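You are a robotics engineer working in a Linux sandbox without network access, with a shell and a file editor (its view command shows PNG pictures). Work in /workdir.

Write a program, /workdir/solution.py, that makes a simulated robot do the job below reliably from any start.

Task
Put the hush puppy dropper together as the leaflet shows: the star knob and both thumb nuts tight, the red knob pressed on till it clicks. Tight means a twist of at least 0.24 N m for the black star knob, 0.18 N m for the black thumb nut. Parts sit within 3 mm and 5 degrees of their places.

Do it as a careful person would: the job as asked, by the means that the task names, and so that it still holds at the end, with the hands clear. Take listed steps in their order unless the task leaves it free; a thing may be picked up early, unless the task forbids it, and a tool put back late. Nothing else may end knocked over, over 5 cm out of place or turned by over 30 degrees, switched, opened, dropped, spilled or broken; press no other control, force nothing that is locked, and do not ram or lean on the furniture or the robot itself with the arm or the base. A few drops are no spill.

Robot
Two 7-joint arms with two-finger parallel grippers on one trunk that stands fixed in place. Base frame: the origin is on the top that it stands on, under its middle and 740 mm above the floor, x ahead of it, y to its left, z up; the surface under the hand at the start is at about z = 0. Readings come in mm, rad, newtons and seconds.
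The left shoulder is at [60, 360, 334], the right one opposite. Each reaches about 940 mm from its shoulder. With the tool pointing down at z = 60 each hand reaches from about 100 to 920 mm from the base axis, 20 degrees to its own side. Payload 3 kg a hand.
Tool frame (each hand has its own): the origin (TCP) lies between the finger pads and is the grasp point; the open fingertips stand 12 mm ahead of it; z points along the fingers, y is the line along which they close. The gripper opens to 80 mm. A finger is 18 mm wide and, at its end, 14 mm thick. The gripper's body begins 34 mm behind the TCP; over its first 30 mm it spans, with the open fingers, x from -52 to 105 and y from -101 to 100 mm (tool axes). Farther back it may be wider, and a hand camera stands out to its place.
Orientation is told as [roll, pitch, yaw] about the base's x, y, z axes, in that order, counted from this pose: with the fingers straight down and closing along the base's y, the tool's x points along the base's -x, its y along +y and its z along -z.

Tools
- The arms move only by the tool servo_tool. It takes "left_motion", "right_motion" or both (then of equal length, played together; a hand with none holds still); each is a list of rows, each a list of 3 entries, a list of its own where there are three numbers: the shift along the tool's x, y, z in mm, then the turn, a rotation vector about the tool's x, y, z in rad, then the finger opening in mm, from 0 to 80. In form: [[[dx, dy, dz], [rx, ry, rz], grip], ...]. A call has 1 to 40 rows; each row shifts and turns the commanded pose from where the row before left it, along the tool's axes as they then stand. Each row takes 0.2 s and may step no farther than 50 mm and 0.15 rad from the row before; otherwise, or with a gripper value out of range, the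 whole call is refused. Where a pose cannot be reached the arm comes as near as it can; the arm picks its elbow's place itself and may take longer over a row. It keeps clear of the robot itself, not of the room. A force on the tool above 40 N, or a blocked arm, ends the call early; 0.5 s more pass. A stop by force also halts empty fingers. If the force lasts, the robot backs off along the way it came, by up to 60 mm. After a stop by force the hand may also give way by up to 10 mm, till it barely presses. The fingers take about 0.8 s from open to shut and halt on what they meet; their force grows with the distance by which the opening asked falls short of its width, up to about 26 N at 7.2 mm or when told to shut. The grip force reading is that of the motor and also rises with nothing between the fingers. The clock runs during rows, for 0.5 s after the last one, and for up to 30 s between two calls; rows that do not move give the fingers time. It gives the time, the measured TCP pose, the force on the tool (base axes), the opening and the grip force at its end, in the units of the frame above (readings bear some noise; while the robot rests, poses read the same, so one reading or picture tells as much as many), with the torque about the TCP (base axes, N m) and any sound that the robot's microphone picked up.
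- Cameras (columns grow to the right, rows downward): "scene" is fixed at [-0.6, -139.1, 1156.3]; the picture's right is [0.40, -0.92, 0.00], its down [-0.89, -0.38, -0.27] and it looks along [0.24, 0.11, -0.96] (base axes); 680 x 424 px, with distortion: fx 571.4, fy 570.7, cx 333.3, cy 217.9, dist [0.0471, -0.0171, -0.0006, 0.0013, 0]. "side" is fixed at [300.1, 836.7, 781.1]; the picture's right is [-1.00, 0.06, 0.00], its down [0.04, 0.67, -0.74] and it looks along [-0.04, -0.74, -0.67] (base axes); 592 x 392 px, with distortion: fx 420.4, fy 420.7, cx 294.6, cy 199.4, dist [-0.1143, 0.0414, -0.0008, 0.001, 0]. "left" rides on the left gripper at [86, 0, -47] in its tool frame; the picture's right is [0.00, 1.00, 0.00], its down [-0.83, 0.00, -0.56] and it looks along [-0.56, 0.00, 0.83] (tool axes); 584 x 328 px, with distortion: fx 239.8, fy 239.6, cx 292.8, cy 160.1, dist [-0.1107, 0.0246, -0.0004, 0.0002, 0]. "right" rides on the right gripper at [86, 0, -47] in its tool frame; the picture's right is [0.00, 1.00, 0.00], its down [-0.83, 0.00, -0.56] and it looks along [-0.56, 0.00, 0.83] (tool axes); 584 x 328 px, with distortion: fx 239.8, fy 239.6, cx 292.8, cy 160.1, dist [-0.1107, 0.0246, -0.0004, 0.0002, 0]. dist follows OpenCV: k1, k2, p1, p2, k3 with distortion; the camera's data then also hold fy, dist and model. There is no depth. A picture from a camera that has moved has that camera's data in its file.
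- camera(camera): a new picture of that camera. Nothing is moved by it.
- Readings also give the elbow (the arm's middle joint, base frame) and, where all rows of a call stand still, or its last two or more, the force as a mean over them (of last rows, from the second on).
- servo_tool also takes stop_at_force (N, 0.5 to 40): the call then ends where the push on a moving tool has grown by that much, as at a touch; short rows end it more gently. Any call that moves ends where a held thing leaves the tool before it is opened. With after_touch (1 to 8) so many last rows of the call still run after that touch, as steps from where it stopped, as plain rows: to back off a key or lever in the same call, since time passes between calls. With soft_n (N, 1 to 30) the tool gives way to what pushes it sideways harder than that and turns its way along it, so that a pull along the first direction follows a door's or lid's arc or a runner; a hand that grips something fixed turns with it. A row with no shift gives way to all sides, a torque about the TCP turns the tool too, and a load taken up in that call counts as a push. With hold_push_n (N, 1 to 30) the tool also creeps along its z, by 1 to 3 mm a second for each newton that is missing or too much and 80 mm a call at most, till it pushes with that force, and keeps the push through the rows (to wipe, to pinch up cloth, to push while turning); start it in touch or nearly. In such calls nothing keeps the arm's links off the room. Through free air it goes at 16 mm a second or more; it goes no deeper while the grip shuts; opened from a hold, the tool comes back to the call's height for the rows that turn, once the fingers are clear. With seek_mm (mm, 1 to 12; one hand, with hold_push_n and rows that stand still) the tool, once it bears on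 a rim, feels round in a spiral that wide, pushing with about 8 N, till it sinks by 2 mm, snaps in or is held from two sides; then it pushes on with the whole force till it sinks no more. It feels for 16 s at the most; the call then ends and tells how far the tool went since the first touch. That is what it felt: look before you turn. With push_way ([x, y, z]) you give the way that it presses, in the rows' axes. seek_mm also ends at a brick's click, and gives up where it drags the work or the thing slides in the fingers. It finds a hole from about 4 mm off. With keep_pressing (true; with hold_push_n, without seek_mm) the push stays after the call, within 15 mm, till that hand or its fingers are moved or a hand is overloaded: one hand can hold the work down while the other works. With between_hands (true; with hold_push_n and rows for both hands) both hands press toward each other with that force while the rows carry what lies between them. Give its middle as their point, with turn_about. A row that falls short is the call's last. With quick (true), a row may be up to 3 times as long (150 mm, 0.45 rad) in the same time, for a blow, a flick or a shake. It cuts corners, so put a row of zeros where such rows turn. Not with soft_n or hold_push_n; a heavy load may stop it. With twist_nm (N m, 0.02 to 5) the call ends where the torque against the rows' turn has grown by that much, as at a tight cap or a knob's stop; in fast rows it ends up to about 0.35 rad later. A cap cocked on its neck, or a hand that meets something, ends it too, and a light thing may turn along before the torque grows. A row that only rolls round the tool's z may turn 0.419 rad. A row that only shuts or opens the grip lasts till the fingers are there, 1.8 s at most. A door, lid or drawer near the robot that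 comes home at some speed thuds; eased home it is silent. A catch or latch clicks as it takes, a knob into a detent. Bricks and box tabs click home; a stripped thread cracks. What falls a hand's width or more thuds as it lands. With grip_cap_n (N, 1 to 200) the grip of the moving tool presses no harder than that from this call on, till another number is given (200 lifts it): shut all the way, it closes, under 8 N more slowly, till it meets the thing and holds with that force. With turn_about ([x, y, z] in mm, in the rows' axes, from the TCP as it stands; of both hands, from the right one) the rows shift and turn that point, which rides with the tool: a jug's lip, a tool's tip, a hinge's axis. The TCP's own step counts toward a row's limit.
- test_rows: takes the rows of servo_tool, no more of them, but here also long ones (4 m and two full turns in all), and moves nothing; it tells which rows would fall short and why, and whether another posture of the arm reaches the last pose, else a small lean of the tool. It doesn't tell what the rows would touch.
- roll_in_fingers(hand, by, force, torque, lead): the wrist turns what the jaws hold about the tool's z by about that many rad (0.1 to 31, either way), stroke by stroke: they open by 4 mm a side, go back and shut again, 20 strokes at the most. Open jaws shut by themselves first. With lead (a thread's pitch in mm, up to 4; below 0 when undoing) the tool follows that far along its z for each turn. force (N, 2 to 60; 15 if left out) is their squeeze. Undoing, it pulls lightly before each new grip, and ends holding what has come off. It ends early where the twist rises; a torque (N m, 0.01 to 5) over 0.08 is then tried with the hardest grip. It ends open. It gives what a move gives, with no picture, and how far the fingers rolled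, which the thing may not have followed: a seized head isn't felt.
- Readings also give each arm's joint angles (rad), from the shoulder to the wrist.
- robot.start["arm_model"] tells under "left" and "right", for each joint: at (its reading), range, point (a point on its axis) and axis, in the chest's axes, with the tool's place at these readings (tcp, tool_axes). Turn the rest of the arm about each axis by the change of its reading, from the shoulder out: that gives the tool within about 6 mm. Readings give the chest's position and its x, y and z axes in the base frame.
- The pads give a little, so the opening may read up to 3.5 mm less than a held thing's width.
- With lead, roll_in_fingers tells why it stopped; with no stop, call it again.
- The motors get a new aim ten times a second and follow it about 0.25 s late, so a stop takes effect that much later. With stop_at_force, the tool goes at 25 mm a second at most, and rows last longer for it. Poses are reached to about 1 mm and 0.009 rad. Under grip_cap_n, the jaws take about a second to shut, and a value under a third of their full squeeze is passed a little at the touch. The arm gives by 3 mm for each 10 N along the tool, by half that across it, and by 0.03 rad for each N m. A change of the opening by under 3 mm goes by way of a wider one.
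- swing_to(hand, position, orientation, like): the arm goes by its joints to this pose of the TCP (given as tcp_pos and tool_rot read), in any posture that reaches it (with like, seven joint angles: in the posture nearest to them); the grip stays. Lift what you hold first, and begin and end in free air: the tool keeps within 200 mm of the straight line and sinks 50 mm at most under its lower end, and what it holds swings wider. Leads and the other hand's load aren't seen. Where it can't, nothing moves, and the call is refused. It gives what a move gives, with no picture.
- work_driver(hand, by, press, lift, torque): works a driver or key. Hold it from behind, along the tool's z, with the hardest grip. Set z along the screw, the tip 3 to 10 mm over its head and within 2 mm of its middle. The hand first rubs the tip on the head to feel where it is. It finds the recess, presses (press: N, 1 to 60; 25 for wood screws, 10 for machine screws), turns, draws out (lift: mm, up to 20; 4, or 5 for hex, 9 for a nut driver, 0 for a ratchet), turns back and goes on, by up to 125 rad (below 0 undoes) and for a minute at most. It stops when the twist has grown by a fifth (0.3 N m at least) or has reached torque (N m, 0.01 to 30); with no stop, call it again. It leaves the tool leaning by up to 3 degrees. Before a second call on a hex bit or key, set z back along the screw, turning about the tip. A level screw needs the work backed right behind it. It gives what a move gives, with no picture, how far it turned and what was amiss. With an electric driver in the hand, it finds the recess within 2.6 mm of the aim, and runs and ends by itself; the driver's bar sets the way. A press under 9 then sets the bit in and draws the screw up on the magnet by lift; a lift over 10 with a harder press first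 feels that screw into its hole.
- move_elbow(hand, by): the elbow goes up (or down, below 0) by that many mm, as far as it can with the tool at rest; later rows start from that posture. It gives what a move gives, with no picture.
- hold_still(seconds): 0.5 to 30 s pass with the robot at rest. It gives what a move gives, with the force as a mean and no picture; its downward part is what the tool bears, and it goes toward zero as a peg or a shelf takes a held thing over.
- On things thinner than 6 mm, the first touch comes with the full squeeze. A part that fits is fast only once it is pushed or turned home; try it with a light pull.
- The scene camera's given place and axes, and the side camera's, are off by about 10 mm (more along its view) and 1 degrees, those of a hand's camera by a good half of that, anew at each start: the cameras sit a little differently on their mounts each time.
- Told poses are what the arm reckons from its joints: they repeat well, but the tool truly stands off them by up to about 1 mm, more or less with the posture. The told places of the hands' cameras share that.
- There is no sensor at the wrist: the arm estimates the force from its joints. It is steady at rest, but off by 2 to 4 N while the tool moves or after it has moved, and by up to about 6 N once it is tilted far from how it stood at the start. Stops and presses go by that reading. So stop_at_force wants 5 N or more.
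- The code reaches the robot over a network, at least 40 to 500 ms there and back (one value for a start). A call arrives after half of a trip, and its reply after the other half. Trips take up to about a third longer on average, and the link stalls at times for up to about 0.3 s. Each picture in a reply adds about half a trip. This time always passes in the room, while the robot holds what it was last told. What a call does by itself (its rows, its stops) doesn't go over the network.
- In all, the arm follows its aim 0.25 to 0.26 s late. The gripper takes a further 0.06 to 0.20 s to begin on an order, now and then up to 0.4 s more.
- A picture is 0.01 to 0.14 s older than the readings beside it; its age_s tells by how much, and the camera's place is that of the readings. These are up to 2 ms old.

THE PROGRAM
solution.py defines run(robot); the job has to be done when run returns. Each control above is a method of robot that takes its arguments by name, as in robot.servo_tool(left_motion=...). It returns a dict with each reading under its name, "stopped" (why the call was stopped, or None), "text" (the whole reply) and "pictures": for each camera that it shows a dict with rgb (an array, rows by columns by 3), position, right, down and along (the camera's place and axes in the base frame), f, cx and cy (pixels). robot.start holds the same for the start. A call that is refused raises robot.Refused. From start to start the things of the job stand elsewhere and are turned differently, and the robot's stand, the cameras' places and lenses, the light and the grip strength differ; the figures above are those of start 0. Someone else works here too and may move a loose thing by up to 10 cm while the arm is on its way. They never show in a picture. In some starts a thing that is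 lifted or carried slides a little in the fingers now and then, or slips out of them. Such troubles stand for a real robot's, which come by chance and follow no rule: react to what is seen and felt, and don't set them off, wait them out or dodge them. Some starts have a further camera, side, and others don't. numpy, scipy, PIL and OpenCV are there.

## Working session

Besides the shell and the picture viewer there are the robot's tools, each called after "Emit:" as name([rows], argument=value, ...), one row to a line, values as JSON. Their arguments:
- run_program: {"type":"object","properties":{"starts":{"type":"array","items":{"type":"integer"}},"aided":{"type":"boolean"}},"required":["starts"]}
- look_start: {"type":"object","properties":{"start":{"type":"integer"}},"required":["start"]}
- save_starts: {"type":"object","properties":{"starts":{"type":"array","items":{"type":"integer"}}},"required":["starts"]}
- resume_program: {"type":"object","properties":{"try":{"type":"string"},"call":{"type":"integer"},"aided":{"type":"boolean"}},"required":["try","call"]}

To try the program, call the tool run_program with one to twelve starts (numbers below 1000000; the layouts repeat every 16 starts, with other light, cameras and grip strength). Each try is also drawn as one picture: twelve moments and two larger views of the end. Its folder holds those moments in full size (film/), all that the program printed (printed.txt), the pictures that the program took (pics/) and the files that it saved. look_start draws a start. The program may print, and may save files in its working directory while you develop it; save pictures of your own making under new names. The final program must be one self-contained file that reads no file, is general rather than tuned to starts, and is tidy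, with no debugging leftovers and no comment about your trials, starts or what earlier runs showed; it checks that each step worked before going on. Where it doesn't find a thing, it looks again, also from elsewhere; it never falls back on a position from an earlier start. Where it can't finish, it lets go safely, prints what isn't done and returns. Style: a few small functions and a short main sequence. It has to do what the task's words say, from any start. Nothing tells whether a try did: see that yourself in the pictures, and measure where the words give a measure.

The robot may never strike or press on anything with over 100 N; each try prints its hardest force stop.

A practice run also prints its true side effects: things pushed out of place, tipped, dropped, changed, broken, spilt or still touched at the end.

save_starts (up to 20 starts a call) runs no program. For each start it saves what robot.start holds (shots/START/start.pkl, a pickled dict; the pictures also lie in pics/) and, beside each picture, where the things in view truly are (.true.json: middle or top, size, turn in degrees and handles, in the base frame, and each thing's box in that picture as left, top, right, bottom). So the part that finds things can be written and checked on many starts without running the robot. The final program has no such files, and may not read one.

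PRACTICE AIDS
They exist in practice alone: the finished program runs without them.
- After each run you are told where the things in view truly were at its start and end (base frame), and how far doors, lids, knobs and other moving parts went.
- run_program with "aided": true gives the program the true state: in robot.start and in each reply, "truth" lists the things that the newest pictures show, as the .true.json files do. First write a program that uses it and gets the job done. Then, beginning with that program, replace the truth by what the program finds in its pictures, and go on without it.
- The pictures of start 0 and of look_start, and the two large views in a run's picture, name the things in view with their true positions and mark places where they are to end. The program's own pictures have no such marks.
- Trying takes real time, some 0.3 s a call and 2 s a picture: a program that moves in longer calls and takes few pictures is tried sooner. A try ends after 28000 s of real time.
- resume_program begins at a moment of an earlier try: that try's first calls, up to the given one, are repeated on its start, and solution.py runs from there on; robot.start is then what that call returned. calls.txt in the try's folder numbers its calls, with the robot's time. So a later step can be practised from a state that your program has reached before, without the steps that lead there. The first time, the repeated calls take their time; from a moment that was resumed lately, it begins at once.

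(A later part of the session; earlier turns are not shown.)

Emit:
run_program(starts=[17,20,25,27,30,16,19,23,28,22], aided=true)

```text
start 17: the program ran to its end; ended at 2457 s after 1451 calls; force stops 8, the hardest at 43 N; side effects: none; picture: runs/021_start17/film.png
truly, at the start (base frame, mm): dropper stand middle [380.0, 215.0, 59.0], turned -90.0 degrees; white drip cup middle [435.0, -115.0, 21.0], turned -90.0 degrees; hopper arm middle [254.0, 387.0, 30.0], turned -98.0 degrees; white nozzle middle [247.0, 86.0, 36.0], turned 138.0 degrees; red sealing ring middle [360.0, -30.0, 19.0], turned -90.0 degrees; batter hopper middle [284.0, 622.0, 45.0], turned -5.0 degrees; valve plunger middle [445.0, 50.0, 72.0], turned -90.0 degrees; valve spring middle [414.0, -236.0, 16.0], turned -62.0 degrees; teal bridge middle [310.0, -35.0, 21.0], turned -90.0 degrees; black star knob middle [210.0, 171.0, 14.0], turned 152.0 degrees; black thumb nut middle [226.0, -220.0, 7.0], turned -117.0 degrees; black thumb nut middle [364.0, -167.0, 11.0], turned -16.0 degrees; red lift knob middle [173.0, -137.0, 19.0], turned -164.0 degrees; dropper leaflet middle [609.0, -62.0, 133.0], turned -91.0 degrees; yellow parts board middle [357.0, 452.0, 4.0], turned -82.0 degrees; yellow peg board middle [350.0, -35.0, 14.0], turned -90.0 degrees
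truly, at the end (base frame, mm): dropper stand middle [380.0, 215.0, 59.0], turned -90.0 degrees; white drip cup middle [346.0, 216.0, 29.0], turned -46.0 degrees; hopper arm middle [395.0, 211.0, 110.0], turned -87.0 degrees; white nozzle middle [346.0, 208.0, 98.0], turned -161.0 degrees; red sealing ring middle [346.0, 209.0, 114.0], turned -105.0 degrees; batter hopper middle [347.0, 209.0, 168.0], turned 93.0 degrees; valve plunger middle [347.0, 208.0, 168.0], turned 107.0 degrees; valve spring middle [346.0, 207.0, 180.0], turned -177.0 degrees; teal bridge middle [347.0, 209.0, 202.0], turned -87.0 degrees; black star knob middle [450.0, 214.0, 118.0], turned 74.0 degrees; black thumb nut middle [350.0, 140.0, 214.0], turned 144.0 degrees; black thumb nut middle [343.0, 277.0, 214.0], turned -154.0 degrees; red lift knob middle [347.0, 208.0, 239.0], turned 108.0 degrees; red napkin middle [296.0, -390.0, 26.0], its own corners [[309.0, -397.0, 14.0], [371.0, -443.0, 14.0], [275.0, -378.0, 43.0], [189.0, -328.0, 1.0]], 30% lying open; yellow t-shirt middle [311.0, 810.0, 41.0], its own corners (two of the hem, then the upper outer ends) [[231.0, 823.0, 6.0], [315.0, 837.0, 5.0], [331.0, 710.0, 5.0], [257.0, 888.0, 6.0]], the middle of its top edge [395.0, 742.0, 6.0], 16% lying open; white linen tray middle [400.0, -412.0, 13.0], turned 0.0 degrees

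start 20: the program ran to its end; ended at 2502 s after 1433 calls; force stops 0; side effects: none; picture: runs/021_start20/film.png
truly, at the start (base frame, mm): dropper stand middle [380.0, 200.0, 59.0], turned -90.0 degrees; white drip cup middle [392.0, -104.0, 21.0], turned 13.0 degrees; hopper arm middle [417.0, 371.0, 30.0], turned -114.0 degrees; white nozzle middle [211.0, 165.0, 28.0], turned 144.0 degrees; red sealing ring middle [360.0, -30.0, 19.0], turned -90.0 degrees; batter hopper middle [375.0, 556.0, 60.0], turned 143.0 degrees; valve plunger middle [445.0, 50.0, 72.0], turned -90.0 degrees; valve spring middle [461.0, -188.0, 9.0], turned 3.0 degrees; teal bridge middle [310.0, -35.0, 21.0], turned -90.0 degrees; black star knob middle [329.0, -210.0, 14.0], turned -47.0 degrees; black thumb nut middle [143.0, 232.0, 7.0], turned -73.0 degrees; black thumb nut middle [318.0, 100.0, 10.0], turned -124.0 degrees; red lift knob middle [140.0, 79.0, 19.0], turned -49.0 degrees; dropper leaflet middle [600.0, -65.0, 133.0], turned -90.0 degrees; yellow peg board middle [350.0, -35.0, 14.0], turned -90.0 degrees; yellow parts board middle [401.0, 437.0, 4.0], turned -87.0 degrees
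truly, at the end (base frame, mm): dropper stand middle [380.0, 201.0, 59.0], turned -90.0 degrees; white drip cup middle [347.0, 200.0, 29.0], turned 84.0 degrees; hopper arm middle [395.0, 200.0, 110.0], turned -89.0 degrees; white nozzle middle [345.0, 199.0, 98.0], turned 145.0 degrees; red sealing ring middle [345.0, 199.0, 114.0], turned -80.0 degrees; batter hopper middle [346.0, 199.0, 168.0], turned 91.0 degrees; valve plunger middle [346.0, 199.0, 168.0], turned 31.0 degrees; valve spring middle [461.0, -188.0, 9.0], turned 3.0 degrees; teal bridge middle [310.0, -35.0, 21.0], turned -90.0 degrees; black star knob middle [450.0, 201.0, 118.0], turned 127.0 degrees; black thumb nut middle [143.0, 232.0, 7.0], turned -73.0 degrees; black thumb nut middle [370.0, -94.0, 15.0], turned -71.0 degrees; red lift knob middle [140.0, 79.0, 19.0], turned -49.0 degrees; blue napkin middle [480.0, -393.0, 25.0], its own corners [[474.0, -431.0, 5.0], [546.0, -448.0, 11.0], [532.0, -432.0, 34.0], [450.0, -332.0, 5.0]], 23% lying open; red napkin middle [296.0, -390.0, 26.0], its own corners [[309.0, -397.0, 14.0], [371.0, -443.0, 14.0], [275.0, -378.0, 43.0], [189.0, -328.0, 1.0]], 30% lying open; white linen tray middle [400.0, -412.0, 13.0], turned 0.0 degrees
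                                  ^^^^^^^^^^^^^^^^^^^^^^^^^^^^^^^^^^^^
RuntimeError: dev time limit

start 25: the program ran to its end; ended at 1459 s after 957 calls; force stops 1, the hardest at 44 N; side effects: none; picture: runs/021_start25/film.png
truly, at the start (base frame, mm): dropper stand middle [386.0, 208.0, 59.0], turned -91.0 degrees; white drip cup middle [422.0, -103.0, 21.0], turned -178.0 degrees; hopper arm middle [408.0, 368.0, 30.0], turned 77.0 degrees; white nozzle middle [463.0, -208.0, 28.0], turned 65.0 degrees; red sealing ring middle [360.0, -30.0, 19.0], turned -90.0 degrees; batter hopper middle [284.0, 618.0, 46.0], turned 179.0 degrees; valve plunger middle [445.0, 50.0, 72.0], turned -90.0 degrees; valve spring middle [190.0, -207.0, 16.0], turned 86.0 degrees; teal bridge middle [310.0, -35.0, 21.0], turned -90.0 degrees; black star knob middle [243.0, 245.0, 14.0], turned -128.0 degrees; black thumb nut middle [187.0, 303.0, 7.0], turned -90.0 degrees; black thumb nut middle [200.0, 132.0, 7.0], turned -154.0 degrees; red lift knob middle [248.0, -231.0, 19.0], turned 109.0 degrees; dropper leaflet middle [615.0, -44.0, 133.0], turned -90.0 degrees; blue napkin middle [480.0, -393.0, 25.0], its own corners [[474.0, -431.0, 5.0], [546.0, -448.0, 11.0], [532.0, -432.0, 34.0], [450.0, -332.0, 5.0]], 23% lying open; yellow parts board middle [377.0, 437.0, 4.0], turned -87.0 degrees
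truly, at the end (base frame, mm): dropper stand middle [386.0, 208.0, 59.0], turned -91.0 degrees; white drip cup middle [349.0, 209.0, 29.0], turned -119.0 degrees; hopper arm middle [400.0, 209.0, 110.0], turned -92.0 degrees; white nozzle middle [350.0, 212.0, 101.0], turned -122.0 degrees; red sealing ring middle [348.0, 211.0, 117.0], turned -3.0 degrees; batter hopper middle [335.0, 203.0, 172.0], turned -84.0 degrees; valve plunger middle [337.0, 205.0, 171.0], turned 95.0 degrees; valve spring middle [333.0, 203.0, 182.0], turned 56.0 degrees; teal bridge middle [329.0, 200.0, 205.0], turned -84.0 degrees; black star knob middle [456.0, 207.0, 118.0], turned -145.0 degrees; black thumb nut middle [464.0, 24.0, 15.0], turned -174.0 degrees; black thumb nut middle [200.0, 132.0, 7.0], turned -154.0 degrees; red lift knob middle [248.0, -231.0, 19.0], turned 109.0 degrees; red napkin middle [296.0, -390.0, 26.0], its own corners [[309.0, -397.0, 14.0], [371.0, -443.0, 14.0], [275.0, -378.0, 43.0], [189.0, -328.0, 1.0]], 30% lying open; yellow t-shirt middle [312.0, 811.0, 41.0], its own corners (two of the hem, then the upper outer ends) [[231.0, 823.0, 6.0], [315.0, 838.0, 5.0], [331.0, 710.0, 5.0], [257.0, 888.0, 6.0]], the middle of its top edge [394.0, 742.0, 6.0], 16% lying open; white linen tray middle [400.0, -412.0, 13.0], turned 0.0 degrees

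start 27: the program ran to its end; ended at 1147 s after 860 calls; force stops 0; side effects: none; picture: runs/021_start27/film.png
truly, at the start (base frame, mm): dropper stand middle [374.0, 145.0, 59.0], turned -91.0 degrees; white drip cup middle [226.0, 32.0, 21.0], turned 167.0 degrees; hopper arm middle [259.0, 311.0, 30.0], turned -94.0 degrees; white nozzle middle [128.0, -179.0, 28.0], turned 107.0 degrees; red sealing ring middle [360.0, -80.0, 19.0], turned -90.0 degrees; batter hopper middle [453.0, 319.0, 60.0], turned 87.0 degrees; valve plunger middle [445.0, 0.0, 72.0], turned -90.0 degrees; valve spring middle [95.0, 27.0, 16.0], turned 0.0 degrees; teal bridge middle [310.0, -85.0, 21.0], turned -90.0 degrees; black star knob middle [421.0, -72.0, 22.0], turned 10.0 degrees; black thumb nut middle [346.0, -278.0, 7.0], turned -175.0 degrees; black thumb nut middle [137.0, -261.0, 7.0], turned 137.0 degrees; red lift knob middle [277.0, -205.0, 27.0], turned 96.0 degrees; dropper leaflet middle [608.0, -72.0, 133.0], turned -92.0 degrees; blue napkin middle [480.0, -442.0, 25.0], its own corners [[474.0, -480.0, 5.0], [546.0, -497.0, 11.0], [532.0, -481.0, 34.0], [450.0, -382.0, 5.0]], 23% lying open; yellow parts board middle [345.0, 369.0, 4.0], turned -91.0 degrees
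truly, at the end (base frame, mm): dropper stand middle [375.0, 146.0, 59.0], turned -91.0 degrees; white drip cup middle [339.0, 146.0, 29.0], turned -75.0 degrees; hopper arm middle [388.0, 146.0, 110.0], turned -91.0 degrees; white nozzle middle [340.0, 147.0, 98.0], turned 16.0 degrees; red sealing ring middle [340.0, 148.0, 114.0], turned -79.0 degrees; batter hopper middle [340.0, 147.0, 168.0], turned 89.0 degrees; valve plunger middle [340.0, 147.0, 168.0], turned 75.0 degrees; valve spring middle [338.0, 148.0, 180.0], turned -13.0 degrees; teal bridge middle [340.0, 147.0, 202.0], turned -90.0 degrees; black star knob middle [445.0, 144.0, 118.0], turned 0.0 degrees; black thumb nut middle [346.0, -278.0, 7.0], turned -175.0 degrees; black thumb nut middle [137.0, -261.0, 7.0], turned 137.0 degrees; red lift knob middle [279.0, -206.0, 27.0], turned 96.0 degrees; yellow t-shirt middle [311.0, 758.0, 41.0], its own corners (two of the hem, then the upper outer ends) [[230.0, 770.0, 6.0], [315.0, 785.0, 5.0], [332.0, 658.0, 5.0], [257.0, 834.0, 6.0]], the middle of its top edge [394.0, 690.0, 6.0], 16% lying open; red napkin middle [296.0, -439.0, 26.0], its own corners [[309.0, -447.0, 14.0], [371.0, -493.0, 14.0], [275.0, -427.0, 43.0], [189.0, -378.0, 1.0]], 30% lying open; blue napkin middle [480.0, -442.0, 25.0], its own corners [[474.0, -480.0, 5.0], [546.0, -497.0, 11.0], [532.0, -481.0, 34.0], [450.0, -382.0, 5.0]], 23% lying open

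start 30: the program ran to its end; ended at 2412 s after 1481 calls; force stops 8, the hardest at 45 N; side effects: none; picture: runs/021_start30/film.png
truly, at the start (base frame, mm): dropper stand middle [375.0, 203.0, 59.0], turned -101.0 degrees; white drip cup middle [336.0, -185.0, 17.0], turned 73.0 degrees; hopper arm middle [309.0, 375.0, 30.0], turned -90.0 degrees; white nozzle middle [364.0, -107.0, 36.0], turned -178.0 degrees; red sealing ring middle [360.0, -30.0, 19.0], turned -90.0 degrees; batter hopper middle [397.0, 558.0, 60.0], turned 14.0 degrees; valve plunger middle [445.0, 50.0, 72.0], turned -90.0 degrees; valve spring middle [170.0, 82.0, 16.0], turned 98.0 degrees; teal bridge middle [310.0, -35.0, 21.0], turned -90.0 degrees; black star knob middle [228.0, 127.0, 14.0], turned -118.0 degrees; black thumb nut middle [208.0, 274.0, 7.0], turned -146.0 degrees; black thumb nut middle [417.0, -177.0, 7.0], turned 41.0 degrees; red lift knob middle [218.0, -218.0, 19.0], turned 152.0 degrees; dropper leaflet middle [611.0, -48.0, 133.0], turned -89.0 degrees; yellow parts board middle [350.0, 435.0, 4.0], turned -90.0 degrees; blue napkin middle [480.0, -393.0, 25.0], its own corners [[474.0, -431.0, 5.0], [546.0, -448.0, 11.0], [532.0, -432.0, 34.0], [450.0, -332.0, 5.0]], 23% lying open
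truly, at the end (base frame, mm): dropper stand middle [375.0, 203.0, 59.0], turned -101.0 degrees; white drip cup middle [341.0, 211.0, 29.0], turned -90.0 degrees; hopper arm middle [389.0, 200.0, 110.0], turned -100.0 degrees; white nozzle middle [341.0, 207.0, 98.0], turned 159.0 degrees; red sealing ring middle [341.0, 207.0, 114.0], turned -66.0 degrees; batter hopper middle [342.0, 208.0, 168.0], turned 80.0 degrees; valve plunger middle [342.0, 207.0, 168.0], turned 43.0 degrees; valve spring middle [342.0, 207.0, 180.0], turned 123.0 degrees; teal bridge middle [341.0, 208.0, 202.0], turned -100.0 degrees; black star knob middle [444.0, 190.0, 118.0], turned -6.0 degrees; black thumb nut middle [354.0, 276.0, 214.0], turned -77.0 degrees; black thumb nut middle [330.0, 140.0, 214.0], turned 54.0 degrees; red lift knob middle [342.0, 207.0, 239.0], turned 70.0 degrees; red napkin middle [296.0, -390.0, 26.0], its own corners [[309.0, -397.0, 14.0], [371.0, -443.0, 14.0], [275.0, -378.0, 43.0], [189.0, -328.0, 1.0]], 30% lying open; yellow t-shirt middle [311.0, 808.0, 41.0], its own corners (two of the hem, then the upper outer ends) [[231.0, 820.0, 6.0], [315.0, 835.0, 5.0], [332.0, 707.0, 5.0], [257.0, 884.0, 6.0]], the middle of its top edge [394.0, 739.0, 6.0], 16% lying open; white linen tray middle [400.0, -412.0, 13.0], turned 0.0 degrees

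start 16: the program ran to its end; ended at 2018 s after 1341 calls; force stops 8, the hardest at 41 N; side effects: none; picture: runs/021_start16/film.png
truly, at the start (base frame, mm): dropper stand middle [303.0, 36.0, 59.0], turned -86.0 degrees; white drip cup middle [392.0, -374.0, 13.0], turned 107.0 degrees; hopper arm middle [162.0, 221.0, 30.0], turned 103.0 degrees; white nozzle middle [158.0, 84.0, 28.0], turned -17.0 degrees; red sealing ring middle [310.0, -180.0, 19.0], turned -90.0 degrees; batter hopper middle [314.0, 395.0, 60.0], turned -160.0 degrees; valve plunger middle [395.0, -100.0, 72.0], turned -90.0 degrees; valve spring middle [293.0, -77.0, 24.0], turned 102.0 degrees; teal bridge middle [260.0, -185.0, 21.0], turned -90.0 degrees; black star knob middle [309.0, -259.0, 22.0], turned -107.0 degrees; black thumb nut middle [88.0, 94.0, 7.0], turned -156.0 degrees; black thumb nut middle [369.0, -197.0, 15.0], turned 98.0 degrees; red lift knob middle [84.0, -188.0, 19.0], turned -142.0 degrees; dropper leaflet middle [567.0, -206.0, 133.0], turned -89.0 degrees; blue napkin middle [430.0, -543.0, 25.0], its own corners [[424.0, -581.0, 5.0], [496.0, -598.0, 11.0], [482.0, -582.0, 34.0], [400.0, -482.0, 5.0]], 23% lying open; white linen tray middle [350.0, -562.0, 13.0], turned 0.0 degrees
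truly, at the end (base frame, mm): dropper stand middle [303.0, 36.0, 59.0], turned -86.0 degrees; white drip cup middle [268.0, 34.0, 29.0], turned 153.0 degrees; hopper arm middle [317.0, 34.0, 110.0], turned -83.0 degrees; white nozzle middle [270.0, 27.0, 98.0], turned -84.0 degrees; red sealing ring middle [270.0, 27.0, 114.0], turned -6.0 degrees; batter hopper middle [270.0, 27.0, 168.0], turned 97.0 degrees; valve plunger middle [270.0, 27.0, 168.0], turned -33.0 degrees; valve spring middle [271.0, 26.0, 180.0], turned 148.0 degrees; teal bridge middle [269.0, 28.0, 202.0], turned -83.0 degrees; black star knob middle [373.0, 41.0, 118.0], turned 75.0 degrees; black thumb nut middle [261.0, 95.0, 214.0], turned 121.0 degrees; black thumb nut middle [278.0, -42.0, 214.0], turned -124.0 degrees; red lift knob middle [270.0, 27.0, 239.0], turned 147.0 degrees; yellow t-shirt middle [261.0, 658.0, 41.0], its own corners (two of the hem, then the upper outer ends) [[181.0, 670.0, 6.0], [265.0, 685.0, 5.0], [282.0, 557.0, 5.0], [207.0, 734.0, 6.0]], the middle of its top edge [344.0, 589.0, 6.0], 16% lying open; blue laundry basket middle [350.0, 650.0, 35.0], turned -90.0 degrees; green t-shirt middle [451.0, 635.0, 42.0], its own corners (two of the hem, then the upper outer ends) [[478.0, 591.0, 5.0], [441.0, 630.0, 5.0], [478.0, 746.0, 5.0], [486.0, 664.0, 5.0]], the middle of its top edge [463.0, 657.0, 75.0], 16% lying open

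start 19: the program ran to its end; ended at 990 s after 676 calls; force stops 0; side effects: none; picture: runs/021_start19/film.png
truly, at the start (base frame, mm): dropper stand middle [380.0, 200.0, 59.0], turned -90.0 degrees; white drip cup middle [375.0, 83.0, 21.0], turned -26.0 degrees; hopper arm middle [309.0, 375.0, 30.0], turned -90.0 degrees; white nozzle middle [245.0, 279.0, 28.0], turned 164.0 degrees; red sealing ring middle [360.0, -30.0, 19.0], turned -90.0 degrees; batter hopper middle [299.0, 557.0, 60.0], turned -74.0 degrees; valve plunger middle [445.0, 50.0, 72.0], turned -90.0 degrees; valve spring middle [152.0, 103.0, 16.0], turned -72.0 degrees; teal bridge middle [310.0, -35.0, 21.0], turned -90.0 degrees; black star knob middle [293.0, -239.0, 14.0], turned 77.0 degrees; black thumb nut middle [397.0, -224.0, 7.0], turned 72.0 degrees; black thumb nut middle [103.0, 4.0, 7.0], turned 36.0 degrees; red lift knob middle [162.0, 15.0, 19.0], turned -66.0 degrees; dropper leaflet middle [601.0, -35.0, 133.0], turned -91.0 degrees; yellow parts board middle [350.0, 435.0, 4.0], turned -90.0 degrees; blue napkin middle [480.0, -393.0, 25.0], its own corners [[474.0, -431.0, 5.0], [546.0, -448.0, 11.0], [532.0, -432.0, 34.0], [450.0, -332.0, 5.0]], 23% lying open
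truly, at the end (base frame, mm): dropper stand middle [381.0, 203.0, 59.0], turned -90.0 degrees; white drip cup middle [346.0, 203.0, 29.0], turned -41.0 degrees; hopper arm middle [395.0, 204.0, 110.0], turned -91.0 degrees; white nozzle middle [245.0, 279.0, 28.0], turned 164.0 degrees; red sealing ring middle [360.0, -30.0, 19.0], turned -90.0 degrees; batter hopper middle [299.0, 557.0, 60.0], turned -74.0 degrees; valve plunger middle [445.0, 50.0, 72.0], turned -90.0 degrees; valve spring middle [152.0, 103.0, 16.0], turned -72.0 degrees; teal bridge middle [310.0, -35.0, 21.0], turned -90.0 degrees; black star knob middle [451.0, 204.0, 118.0], turned 73.0 degrees; black thumb nut middle [397.0, -224.0, 7.0], turned 72.0 degrees; black thumb nut middle [103.0, 4.0, 7.0], turned 36.0 degrees; red lift knob middle [162.0, 15.0, 19.0], turned -66.0 degrees; red napkin middle [296.0, -390.0, 26.0], its own corners [[309.0, -397.0, 14.0], [371.0, -443.0, 14.0], [275.0, -378.0, 43.0], [189.0, -328.0, 1.0]], 30% lying open; yellow t-shirt middle [311.0, 808.0, 41.0], its own corners (two of the hem, then the upper outer ends) [[231.0, 820.0, 6.0], [315.0, 835.0, 5.0], [332.0, 707.0, 5.0], [257.0, 884.0, 6.0]], the middle of its top edge [394.0, 739.0, 6.0], 16% lying open; white linen tray middle [400.0, -412.0, 13.0], turned 0.0 degrees

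start 23: the program ran to its end; ended at 2457 s after 1571 calls; force stops 7, the hardest at 40 N; side effects: none; picture: runs/021_start23/film.png
truly, at the start (base frame, mm): dropper stand middle [314.0, 201.0, 59.0], turned 68.0 degrees; white drip cup middle [196.0, 2.0, 17.0], turned -2.0 degrees; hopper arm middle [309.0, 375.0, 30.0], turned -90.0 degrees; white nozzle middle [451.0, -58.0, 36.0], turned 31.0 degrees; red sealing ring middle [360.0, -30.0, 19.0], turned -90.0 degrees; batter hopper middle [408.0, 538.0, 60.0], turned -93.0 degrees; valve plunger middle [445.0, 50.0, 72.0], turned -90.0 degrees; valve spring middle [361.0, -81.0, 24.0], turned -164.0 degrees; teal bridge middle [310.0, -35.0, 21.0], turned -90.0 degrees; black star knob middle [163.0, 124.0, 14.0], turned -154.0 degrees; black thumb nut middle [379.0, -198.0, 7.0], turned -120.0 degrees; black thumb nut middle [276.0, -214.0, 7.0], turned -29.0 degrees; red lift knob middle [180.0, -211.0, 19.0], turned 152.0 degrees; dropper leaflet middle [613.0, -13.0, 133.0], turned -93.0 degrees; yellow parts board middle [350.0, 435.0, 4.0], turned -90.0 degrees; blue napkin middle [480.0, -393.0, 25.0], its own corners [[474.0, -431.0, 5.0], [546.0, -448.0, 11.0], [532.0, -432.0, 34.0], [450.0, -332.0, 5.0]], 23% lying open
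truly, at the end (base frame, mm): dropper stand middle [314.0, 201.0, 59.0], turned 68.0 degrees; white drip cup middle [346.0, 188.0, 29.0], turned -86.0 degrees; hopper arm middle [301.0, 207.0, 110.0], turned 68.0 degrees; white nozzle middle [346.0, 190.0, 98.0], turned 84.0 degrees; red sealing ring middle [347.0, 189.0, 115.0], turned -95.0 degrees; batter hopper middle [346.0, 190.0, 169.0], turned -112.0 degrees; valve plunger middle [347.0, 190.0, 168.0], turned 71.0 degrees; valve spring middle [347.0, 191.0, 180.0], turned -44.0 degrees; teal bridge middle [346.0, 189.0, 202.0], turned -112.0 degrees; black star knob middle [249.0, 227.0, 118.0], turned -156.0 degrees; black thumb nut middle [321.0, 126.0, 214.0], turned -61.0 degrees; black thumb nut middle [372.0, 254.0, 214.0], turned -114.0 degrees; red lift knob middle [347.0, 190.0, 239.0], turned 55.0 degrees; red napkin middle [296.0, -390.0, 26.0], its own corners [[309.0, -397.0, 14.0], [371.0, -443.0, 14.0], [275.0, -378.0, 43.0], [189.0, -328.0, 1.0]], 30% lying open; yellow t-shirt middle [311.0, 808.0, 41.0], its own corners (two of the hem, then the upper outer ends) [[231.0, 820.0, 6.0], [315.0, 835.0, 5.0], [332.0, 707.0, 5.0], [257.0, 884.0, 6.0]], the middle of its top edge [394.0, 739.0, 6.0], 16% lying open; white linen tray middle [400.0, -412.0, 13.0], turned 0.0 degrees

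start 28: the program ran to its end; ended at 2234 s after 1422 calls; force stops 9, the hardest at 43 N; side effects: none; picture: runs/021_start28/film.png
truly, at the start (base frame, mm): dropper stand middle [250.0, -7.0, 59.0], turned -103.0 degrees; white drip cup middle [374.0, -318.0, 21.0], turned -89.0 degrees; hopper arm middle [184.0, 187.0, 29.0], turned -26.0 degrees; white nozzle middle [546.0, 1.0, 28.0], turned -95.0 degrees; red sealing ring middle [360.0, -230.0, 19.0], turned -90.0 degrees; batter hopper middle [408.0, 335.0, 60.0], turned 164.0 degrees; valve plunger middle [445.0, -150.0, 72.0], turned -90.0 degrees; valve spring middle [449.0, 16.0, 16.0], turned 109.0 degrees; teal bridge middle [310.0, -235.0, 21.0], turned -90.0 degrees; black star knob middle [184.0, -135.0, 14.0], turned -12.0 degrees; black thumb nut middle [352.0, -441.0, 7.0], turned 132.0 degrees; black thumb nut middle [444.0, -457.0, 7.0], turned 18.0 degrees; red lift knob middle [262.0, -398.0, 19.0], turned -110.0 degrees; dropper leaflet middle [600.0, -265.0, 133.0], turned -90.0 degrees; blue napkin middle [480.0, -592.0, 25.0], its own corners [[474.0, -630.0, 5.0], [546.0, -647.0, 11.0], [532.0, -631.0, 34.0], [450.0, -532.0, 5.0]], 23% lying open; white linen tray middle [400.0, -612.0, 13.0], turned 0.0 degrees
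truly, at the end (base frame, mm): dropper stand middle [250.0, -7.0, 59.0], turned -103.0 degrees; white drip cup middle [216.0, 1.0, 29.0], turned -42.0 degrees; hopper arm middle [265.0, -6.0, 110.0], turned -106.0 degrees; white nozzle middle [218.0, 8.0, 98.0], turned 60.0 degrees; red sealing ring middle [218.0, 9.0, 114.0], turned -4.0 degrees; batter hopper middle [218.0, 8.0, 168.0], turned -106.0 degrees; valve plunger middle [218.0, 9.0, 168.0], turned -140.0 degrees; valve spring middle [217.0, 8.0, 180.0], turned -103.0 degrees; teal bridge middle [219.0, 9.0, 202.0], turned -106.0 degrees; black star knob middle [318.0, -22.0, 118.0], turned 60.0 degrees; black thumb nut middle [199.0, -58.0, 214.0], turned 60.0 degrees; black thumb nut middle [238.0, 74.0, 214.0], turned -150.0 degrees; red lift knob middle [218.0, 9.0, 239.0], turned -28.0 degrees; yellow t-shirt middle [311.0, 608.0, 41.0], its own corners (two of the hem, then the upper outer ends) [[230.0, 620.0, 6.0], [315.0, 635.0, 5.0], [332.0, 508.0, 5.0], [257.0, 684.0, 6.0]], the middle of its top edge [394.0, 540.0, 6.0], 16% lying open; blue laundry basket middle [400.0, 600.0, 35.0], turned -90.0 degrees; green t-shirt middle [501.0, 585.0, 42.0], its own corners (two of the hem, then the upper outer ends) [[528.0, 541.0, 5.0], [491.0, 580.0, 5.0], [528.0, 696.0, 5.0], [535.0, 615.0, 5.0]], the middle of its top edge [513.0, 608.0, 75.0], 16% lying open

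start 22: the program ran to its end; ended at 2361 s after 1342 calls; force stops 1, the hardest at 51 N; side effects: none; picture: runs/021_start22/film.png
truly, at the start (base frame, mm): dropper stand middle [384.0, 200.0, 59.0], turned -98.0 degrees; white drip cup middle [446.0, -213.0, 13.0], turned -92.0 degrees; hopper arm middle [421.0, 345.0, 30.0], turned 89.0 degrees; white nozzle middle [106.0, -34.0, 28.0], turned -103.0 degrees; red sealing ring middle [360.0, -30.0, 19.0], turned -90.0 degrees; batter hopper middle [421.0, 506.0, 60.0], turned -43.0 degrees; valve plunger middle [445.0, 50.0, 72.0], turned -90.0 degrees; valve spring middle [114.0, 85.0, 16.0], turned -24.0 degrees; teal bridge middle [310.0, -35.0, 21.0], turned -90.0 degrees; black star knob middle [437.0, -101.0, 22.0], turned -141.0 degrees; black thumb nut middle [188.0, 285.0, 7.0], turned 119.0 degrees; black thumb nut middle [207.0, 187.0, 7.0], turned -58.0 degrees; red lift knob middle [324.0, -223.0, 19.0], turned -111.0 degrees; dropper leaflet middle [613.0, -43.0, 133.0], turned -92.0 degrees; yellow parts board middle [350.0, 435.0, 4.0], turned -90.0 degrees; blue napkin middle [480.0, -393.0, 25.0], its own corners [[474.0, -431.0, 5.0], [546.0, -448.0, 11.0], [532.0, -432.0, 34.0], [450.0, -332.0, 5.0]], 23% lying open
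truly, at the end (base frame, mm): dropper stand middle [384.0, 201.0, 59.0], turned -97.0 degrees; white drip cup middle [349.0, 206.0, 29.0], turned -37.0 degrees; hopper arm middle [398.0, 199.0, 110.0], turned -98.0 degrees; white nozzle middle [351.0, 206.0, 101.0], turned 23.0 degrees; red sealing ring middle [353.0, 205.0, 118.0], turned -156.0 degrees; batter hopper middle [362.0, 193.0, 172.0], turned -106.0 degrees; valve plunger middle [361.0, 195.0, 171.0], turned 45.0 degrees; valve spring middle [364.0, 192.0, 182.0], turned -65.0 degrees; teal bridge middle [367.0, 187.0, 205.0], turned -106.0 degrees; black star knob middle [453.0, 192.0, 118.0], turned -169.0 degrees; black thumb nut middle [290.0, 153.0, 29.0], turned 80.0 degrees; black thumb nut middle [207.0, 187.0, 7.0], turned -58.0 degrees; red lift knob middle [324.0, -223.0, 19.0], turned -111.0 degrees; red napkin middle [296.0, -390.0, 26.0], its own corners [[309.0, -397.0, 14.0], [371.0, -443.0, 14.0], [275.0, -378.0, 43.0], [189.0, -328.0, 1.0]], 30% lying open; yellow t-shirt middle [311.0, 808.0, 41.0], its own corners (two of the hem, then the upper outer ends) [[231.0, 820.0, 6.0], [315.0, 835.0, 5.0], [332.0, 707.0, 5.0], [257.0, 884.0, 6.0]], the middle of its top edge [394.0, 739.0, 6.0], 16% lying open; white linen tray middle [400.0, -412.0, 13.0], turned 0.0 degrees
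```

```bash
cd /workdir; dev/P 021_start23 11 99 | cut -c1-150 | head -14; for s in 17 30 16 28; do dev/P 021_start$s 11 99 | cut -c1-150 | grep -e touch -e 'press 30' -e NOTE | head -3; done; tail -3 runs/021_start23/log.txt | cut -c1-200; cat runs/021_start23/printed.txt | tail -5
```

```text
1247 felt [0.39 -0.1 13.03] [-2. 0.1 -0.3]
1248 felt [3.29 0.7 12.63] [-2.1 1.6 7.7]
1263 felt [0.72 -0.92 13.12] [-0.5 0.7 -1.]
1264 felt [3.32 -0.72 12.92] [-1.8 1.9 8.1]
1279 felt [0.55 -0.5 13.3] [-1.5 1.7 -1.8]
1280 felt [3.65 0.5 13.] [-2.9 1. 9.6]
1281 Setback with the red knob: the red knob does not go in
1342 felt [-0.06 -0.22 -0.78] [-0.4 0.8 4.9]
1342 felt [-0.06 -0.22 -0.78] [-0.4 0.8 4.9]
1355 seated red knob [0.74 1. 1.21] 0.74 at [346.1 188.9 222.] lean 0 | err [0.1 -0.1 0.6] tilt 0
1360 NOTE heard snap
1360 touch [346.5 189.2 269.2] q7 -0.75 yaw 105 w 0 [0.3 0.2 1.8] -0.23 | [346 188 239] 54 0 (-112 0)
1361 press 12 snap [346.3 189.9 269.2] q7 -0.74 yaw 105 w 0 [1.1 -0.2 12.9] -0.24 | [346 189 239] 54 0 (-112 0)
1362 press 18 snap [346.4 190.2 269.2] q7 -0.74 yaw 105 w 0 [0.4 -1.5 18.1] -0.08 | [346 189 239] 54 0 (-112 0)
1220 NOTE heard snap
1241 touch [346.1 208.5 269.4] q7 -0.83 yaw -75 w 0 [1.1 -0.3 1.5] 0.33 | [345 209 239] 108 0 (93 0)
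1245 press 30 snap [347.8 208.2 269.1] q7 -0.83 yaw -75 w 0 [-1.2 1.7 29.8] 0.24 | [346 209 238] 108 0 (93 0)
1270 NOTE heard snap
1270 touch [342.4 211.2 269.7] q7 -0.83 yaw -75 w 0 [-1.7 -1.7 0.4] -0.18 | [342 211 239] 71 0 (77 0)
1274 press 30 snap [345.2 209.9 269.4] q7 -0.83 yaw -75 w 0 [-4.3 -0.1 30.9] -0.29 | [344 210 238] 71 1 (78 0)
1107 NOTE heard snap
1128 touch [266.3 35.8 268.9] q7 -0.84 yaw -105 w 0 [-0.9 0.2 1.1] 0 | [267 36 239] 147 0 (92 0)
1132 press 30 snap [266.9 34.8 268.6] q7 -0.84 yaw -105 w 0 [-2.2 2.1 28.4] -0.01 | [267 35 238] 147 0 (92 0)
1037 NOTE heard thud
1192 NOTE heard snap
1213 touch [216.6 1.7 269.2] q7 -0.69 yaw 105 w 0 [-1. 0.8 0.3] -0.04 | [216 1 239] -25 0 (-102 0)
[1565 2445] Stopped, as the red knob could not be fitted. Not done: red knob.
[1567 2448] cruise right 1 0.1 [[347.0, 192.0, 317.0], [455.0, -144.0, 317.0], [340.0, -385.0, 390.0]] [-0.3 -0.   0.3 -0.   0.1  0.   0.6]
[1570 2457] END wall 4485 cpu 247 MB 297
```

```bash
cd /workdir; for s in 17 20 25 27 30 16 19 23 28 22; do echo "== $s"; grep -e Setback -e Stopped -e 'left out' -e 'NOTE' -e REFUSED -e 'make room' -e 'follow st' runs/021_start$s/log.txt | grep -v -e 'the red knob: the . *hand' -e snap | cut -c1-150 | awk '{k=$0; sub(/^\[[0-9 ]*\]/,"",k); if(k!=p) print; p=k}' | head -9; done
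```

```text
== 17
[192 358] REFUSED swing_to it found no way there; nothing moved [332. 313. 126.]
[452 778] Setback with the ring: the ring slipped out of the fingers
[720 1241] follow stand 0.2810153335374827 [0. 0. 0.]
[1445 2445] Stopped, as the red knob could not be fitted. Not done: red knob.
== 20
[502 793] make room thumb nut [318.65 100.21   9.72]
[842 1396] Setback with the spring: the spring is not where it seemed to be
[975 1623] Setback with the spring: no hand can get at the spring
[1076 1799] NOTE the right forearm leant on something, up to 35 N 
[1076 1799] A view was left out: the right hand was stopped (stopped in row 6 (right hand): the arm was blocked; the commanded pose is now the measure
[1155 1985] Setback with the spring: the spring is not where it seemed to be
== 25
[253 405] Setback with the star knob: the fingers missed the star knob
[550 816] make room thumb nut [187.03 302.68   8.11]
[842 1278] Setback with the thumb nut: the right hand was stopped (stopped in row 7 (right hand): the force on the tool passed its limit at 44 N (the 
[888 1342] NOTE heard thud
[900 1352] Setback with the thumb nut: the thumb nut does not sit right
[908 1370] Setback with the thumb nut: the fingers missed the thumb nut
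[950 1443] Stopped, as the thumb nut could not be fitted. Not done: thumb nut, thumb nut, red knob.
== 27
[161 247] REFUSED swing_to it found no way there; nothing moved [298. 266. 190.]
[740 984] Setback with the thumb nut: the thumb nut is out of reach
[854 1133] Stopped, as the thumb nut could not be fitted. Not done: thumb nut, thumb nut, red knob.
== 30
[184 319] Setback with the arm: the arm is out of reach
[187 326] REFUSED swing_to it found no way there; nothing moved [317. 374. 187.]
[509 799] make room thumb nut [208.   273.78   7.62]
[803 1307] NOTE heard thud
[803 1307] Setback with the thumb nut: the thumb nut slipped out of the fingers
[1475 2400] Stopped, as the red knob could not be fitted. Not done: red knob.
== 16
[474 744] Setback with the ring: the fingers missed the ring
[1336 2004] Stopped, as the red knob could not be fitted. Not done: red knob.
== 19
[191 295] Setback with the arm: the arm slipped out of the fingers
[671 978] Stopped, as the star knob could not be fitted. Not done: star knob, nozzle, ring, hopper, plunger, spring, bridge, thumb nut, thumb nut, red
== 23
[181 306] Setback with the arm: the arm is out of reach
[188 313] REFUSED swing_to it found no way there; nothing moved [420. 376. 187.]
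[706 1092] Setback with the spring: the spring does not go in
[1281 2045] Setback with the red knob: the red knob does not go in
[1565 2445] Stopped, as the red knob could not be fitted. Not done: red knob.
== 28
[1037 1634] NOTE heard thud
[1037 1634] Setback with the red knob: the red knob slipped out of the fingers
[1417 2222] Stopped, as the red knob could not be fitted. Not done: red knob.
== 22
[394 676] NOTE heard thud
[394 676] Setback with the nozzle: the nozzle slipped out of the fingers
[505 879] Setback with the nozzle: no hand can get at the nozzle
[794 1404] Setback with the ring: the ring slipped out of the fingers
[896 1587] NOTE the right forearm leant on something, up to 36 N 
[896 1587] A view was left out: the right hand was stopped (stopped in row 6 (right hand): the arm was blocked (forearm on something outside); the com
[953 1668] make room thumb nut [187.92 285.87   6.65]
[1229 2149] Setback with the thumb nut: the right hand was stopped (stopped in row 7 (right hand): the force on the tool passed its limit at 51 N (the
[1275 2223] NOTE heard thud
```

```bash
cd /workdir; dev/L 021_start19 1 3 150 | grep -v -e '\] P ' -e cruise -e STOP | sed -n '1,26p'; echo; dev/L 021_start25 9 10 150 | head -12; echo;  dev/L 021_start22 9 10 150 | head -11
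```

```text
[163 235] ===== 1 arm
[163 235] choose arm left total 5.9 direct fitter right 0.1 tilt 22 world 22 [0. 75. 15.]
[185 285] seen arm 0.71 [-0.03 0.25 -0.39] at [259.5 374.9 7.8] lean 0.0 | err [0. -0.1 -0.2] tilt 0
[190 292] gripped 35.9 30.3 [-0.5 -1.2 0.7]
[191 295] Setback with the arm: the arm slipped out of the fingers
[297 463] found bridge 0.81 at [309.7 -34.8 16.] lean 0.0 | err [-0.3 0.2 0.] tilt 0
[297 463] found arm 0.72 at [260. 375.3 8.5] lean 0.0 | err [0.5 -0.2 0.5] tilt 0
[297 463] found hopper 0.63 at [298.8 556.7 8.9] lean 0.0 | err [-0.2 -0.3 0.4] tilt 0
[297 463] found ring 0.74 at [359.4 -29.2 16.7] lean 0.0 | err [-0.6 0.8 0.2] tilt 0
[297 463] found plunger 0.62 at [444.3 50.1 9.5] lean 0.0 | err [-0.7 0.1 1.5] tilt 0
[297 463] found red knob 0.86 at [161. 15.4 0.] lean 0.0 | err [-1. 0.4 -0.4] tilt 0
[297 463] found nozzle 0.68 at [244.6 279.1 1.] lean 0.0 | err [-0.4 0.1 1.] tilt 0
[297 463] found thumb nut 0.84 at [397.2 -224.5 -0.5] lean 0.0 | err [0.2 -0.5 -0.5] tilt 0
[297 463] found thumb nut 0.84 at [102.8 3.9 -0.8] lean 0.0 | err [-0.2 -0.1 -0.8] tilt 0
[297 463] found star knob 0.82 at [292.8 -239.1 0.5] lean 0.0 | err [-0.2 -0.1 0.5] tilt 0
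[297 463] found spring 0.77 at [151.8 102.6 0.1] lean 0.0 | err [-0.2 -0.4 0.3] tilt 0
[297 463] choose arm left total 5.9 direct fitter right 0.1 tilt 22 world 22 [0. 75. 15.]
[319 506] seen arm 0.58 [-0. 0.75 -0.51] at [260. 376. 7.9] lean 0.0 | err [0.5 0.6 -0.1] tilt 0
[324 513] gripped 35.9 31.2 [-0.5 -1.5 2.2]
[327 516] load loose [-1.28 -0.03 0.7] [-0.06 -0.13 -0.21] 0.53 -> 0.59 at [258.3 376.4 57.6] lean 0.0 | err [-1.2 0.1 -0.4] tilt 0
[340 527] load loose [-0.6 -0.03 -0.07] [-0. -0.29 -0.04] 0.62 -> 0.66 at [344.1 199.6 142.4] lean 0.2 | err [-0.4 0.6 0.2] tilt 0
[340 527] adjust stand 2 [-0.51 0.04 -0.23] 0.64 at [343.9 200.3 -1.] lean 0.0 | err [-1.1 0.2 -1.5] tilt 0
[340 527] adjust stand 1 [-0.09 -0.03 0.01] 0.59 at [343.8 200.2 -1.] lean 0.0 | err [-1.2 0.1 -1.5] tilt 0
[343 532] felt [0.42 0.42 0.95] [-0.5 0.4 -0.1]
[343 532] felt [0.42 0.42 0.95] [-0.5 0.4 -0.1]
[356 544] adjust stand 2 [-0.5 -0.03 -0.33] 0.63 at [343.3 200.2 -1.3] lean 0.0 | err [-1.7 0.1 -1.8] tilt 0

[840 1269] ===== 9 thumb nut
[840 1269] choose thumb nut right total 0.7 direct fitter right 0.1 tilt 0 world 0 [0. 0. 14.]
[842 1278] STOP servo_tool stopped in row 7 (right hand): the force on the tool passed its limit at 44 N (the readings are from after the stop); the c
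[842 1278] MOVED batter hopper [351. 208. 169.] -> [339. 204. 174.] tilt 11 hand 124
[842 1278] MOVED valve plunger [349. 208. 168.] -> [341. 206. 170.] tilt 10 hand 127
[842 1278] MOVED valve spring [350. 208. 185.] -> [341. 205. 182.] tilt 10 hand 126
[842 1278] MOVED teal bridge [351. 208. 202.] -> [335. 201. 207.] tilt 11 hand 122
[842 1278] Setback with the thumb nut: the right hand was stopped (stopped in row 7 (right hand): the force on the tool passed its limit at 44 N (the 
[842 1278] choose thumb nut right total 0.8 direct fitter right 0.1 tilt 0 world 0 [0. 0. 14.]
[843 1286] MOVED batter hopper [339. 204. 174.] -> [334. 204. 172.] tilt 15 hand 136
[843 1286] MOVED valve plunger [341. 206. 170.] -> [336. 206. 171.] tilt 14 hand 139
[843 1286] MOVED valve spring [341. 205. 182.] -> [332. 204. 182.] tilt 14 hand 130

[1227 2138] ===== 9 thumb nut
[1227 2138] choose thumb nut right total 0.8 direct fitter right 0.1 tilt 0 world 0 [0. 0. 14.]
[1229 2149] STOP servo_tool stopped in row 7 (right hand): the force on the tool passed its limit at 51 N (the readings are from after the stop); the 
[1229 2149] MOVED batter hopper [351. 206. 169.] -> [361. 200. 174.] tilt 9 hand 141
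[1229 2149] MOVED valve plunger [349. 207. 168.] -> [359. 201. 170.] tilt 8 hand 139
[1229 2149] MOVED valve spring [351. 206. 185.] -> [361. 200. 182.] tilt 8 hand 140
[1229 2149] MOVED teal bridge [350. 207. 202.] -> [364. 198. 208.] tilt 9 hand 144
[1229 2149] Setback with the thumb nut: the right hand was stopped (stopped in row 7 (right hand): the force on the tool passed its limit at 51 N (the
[1229 2149] choose thumb nut right total 0.8 direct fitter right 0.1 tilt 0 world 0 [0. 0. 14.]
[1230 2156] MOVED red sealing ring [351. 206. 114.] -> [354. 204. 118.] tilt 9 hand 182
[1230 2156] MOVED batter hopper [361. 200. 174.] -> [366. 197. 172.] tilt 15 hand 159
```

```bash
cd /workdir; dev/L 021_start19 2 3 150 | grep -e seated -e 'adjust stand 1' -e 'P tight' | head -9; echo; dev/L 021_start27 9 10 150 | grep -v cruise | head -12; echo;  dev/L 021_start25 2 3 150 | grep -v cruise | head -6; dev/L 021_start20 7 8 150 | grep -v -e cruise -e 'found [^s]' | head -14
```

```text
[397 599] adjust stand 1 [0.13 -0.18 0.01] 0.52 at [344.2 200.2 -0.9] lean 0.0 | err [-0.8 0.1 -1.4] tilt 0
[413 614] adjust stand 1 [0.09 -0.19 -0.] 0.54 at [343.9 199.6 -1.3] lean 0.0 | err [-1.1 -0.2 -1.8] tilt 0
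[413 614] seated star knob [0.32 -0.58 7.7] 0.67 at [449.3 199.4 110.4] lean 0.0 | err [-0.7 -0.6 -0.6] tilt 0
[497 775] P tight [449. 200.3 126.9] q7 0.89 yaw 29 w 34.1 [-1.2 -0.6 2.2] -0.03 | [450.0, 201.0, 118.0] 72.0 0 (-74.0, 0)
[510 786] adjust stand 1 [0.13 0.05 0.01] 0.42 at [344. 202.4 -6.1] lean 0.0 | err [-1. 1. -6.6] tilt 0
[510 786] seated star knob [1.06 -0.03 5.36] 0.71 at [450. 201.2 103.3] lean 0.0 | err [0. 0.2 -0.7] tilt 0
[520 801] P tight [449.9 201.2 122.4] q7 0.87 yaw 26 w 34.3 [1.3 -0.3 2.6] -0.16 | [450.0, 201.0, 118.0] 73.0 0 (-74.0, 0)
[533 812] adjust stand 1 [0.17 -0.03 0.01] 0.41 at [344.3 203.1 -5.7] lean 0.0 | err [-0.7 1.6 -6.2] tilt 0
[533 812] seated star knob [0.83 -0.14 5.25] 0.71 at [450.1 201.5 103.5] lean 0.0 | err [0.1 0.5 -0.5] tilt 0

[717 942] ===== 9 thumb nut
[717 942] choose thumb nut left total 7.8 direct fitter right 0.1 tilt 22 world 22 [0. 3. 15.]
[739 984] seen thumb nut 0.79 [0.07 0.3 -0.41] at [137. -260.8 -0.3] lean 0.0 | err [-0. 0.2 -0.3] tilt 0
[740 984] Setback with the thumb nut: the thumb nut is out of reach
[740 984] choose thumb nut left total 9.1 direct fitter right 0.1 tilt 22 world 22 [0. 4. 19.]
[753 1000] seen thumb nut 0.78 [-0.11 0.24 0.] at [136.8 -260.6 -0.3] lean 0.0 | err [-0.2 0.4 -0.3] tilt 0
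[754 1000] Setback with the thumb nut: the thumb nut is out of reach
[754 1000] choose thumb nut left total 10.5 direct fitter right 0.1 tilt 22 world 22 [0. 3. 17.]
[771 1025] seen thumb nut 0.78 [0.36 -0.27 -0.06] at [137.2 -260.9 -0.3] lean 0.0 | err [0.2 0.1 -0.3] tilt 0
[772 1025] Setback with the thumb nut: the thumb nut is out of reach
[772 1025] choose thumb nut left total 11.7 direct fitter right 0.1 tilt 22 world 22 [0. 3. 17.]
[789 1050] seen thumb nut 0.78 [-0.09 -0. -0.03] at [137.1 -260.9 -0.4] lean 0.0 | err [0.1 0.1 -0.4] tilt 0

[226 361] ===== 2 star knob
[226 361] choose star knob right total 1.2 direct fitter right 0.0 tilt 0 world 0 [1. 0. 20.]
[248 397] seen star knob 0.82 [0.17 -0.03 0.12] at [243.4 244.4 0.5] lean 0.0 | err [0.4 -0.6 0.5] tilt 0
[250 399] MOVED black star knob [243. 245. 14.] -> [151. 208. 14.] tilt 0 hand 108
[253 405] gripped 0.0 21.8 [-0.7 -0.4 1.2]
[253 405] Setback with the star knob: the fingers missed the star knob
[664 1074] ===== 7 spring
[664 1074] choose spring left total 22.4 STAGED fitter right 1.3 tilt 90 world 2 [0. 14. 16.]
[686 1117] seen spring 0.41 [-1.73 -0.2 3.83] at [459.8 -172.7 10.2] lean 90.0 | err [-0.3 -0.9 1.2] tilt 90
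[686 1117] choose spring left total 16.9 STAGED fitter right 1.3 tilt 90 world 11 [0. 12. 16.]
[699 1140] seen spring 0.40 [-2.52 0.25 -1.58] at [458.9 -205.5 8.6] lean 90.0 | err [-2.8 -1.3 -0.4] tilt 90
[699 1140] choose spring left total 16.2 STAGED fitter right 1.3 tilt 90 world 11 [0. 14. 16.]
[712 1161] seen spring 0.34 [1.55 -1.47 -2.14] at [460.5 -174. 6.5] lean 90.0 | err [-1.2 -2.1 -2.5] tilt 90
[712 1161] found spring 0.38 at [451.4 -206.4 20.5] lean 90.0 | err [-10.9 -2.2 11.5] tilt 90
[820 1348] found spring 0.53 at [462. -205.2 8.9] lean 90.0 | err [0.2 -1. -0.1] tilt 90
[820 1348] choose spring left total 16.6 STAGED fitter right 1.3 tilt 90 world 17 [0. 14. 16.]
[842 1396] seen spring 0.39 [-2.53 -0.82 -0.46] at [457.8 -173.1 8.5] lean 90.0 | err [-2.4 -1.2 -0.5] tilt 90
[842 1396] Setback with the spring: the spring is not where it seemed to be
[842 1396] choose spring left total 17.7 STAGED fitter right 1.3 tilt 90 world 3 [0. 14. 16.]
[855 1414] seen spring 0.34 [0.57 1.33 -1.42] at [461.1 -204.6 7.] lean 90.0 | err [-1.7 -0.5 -2.] tilt 90
```

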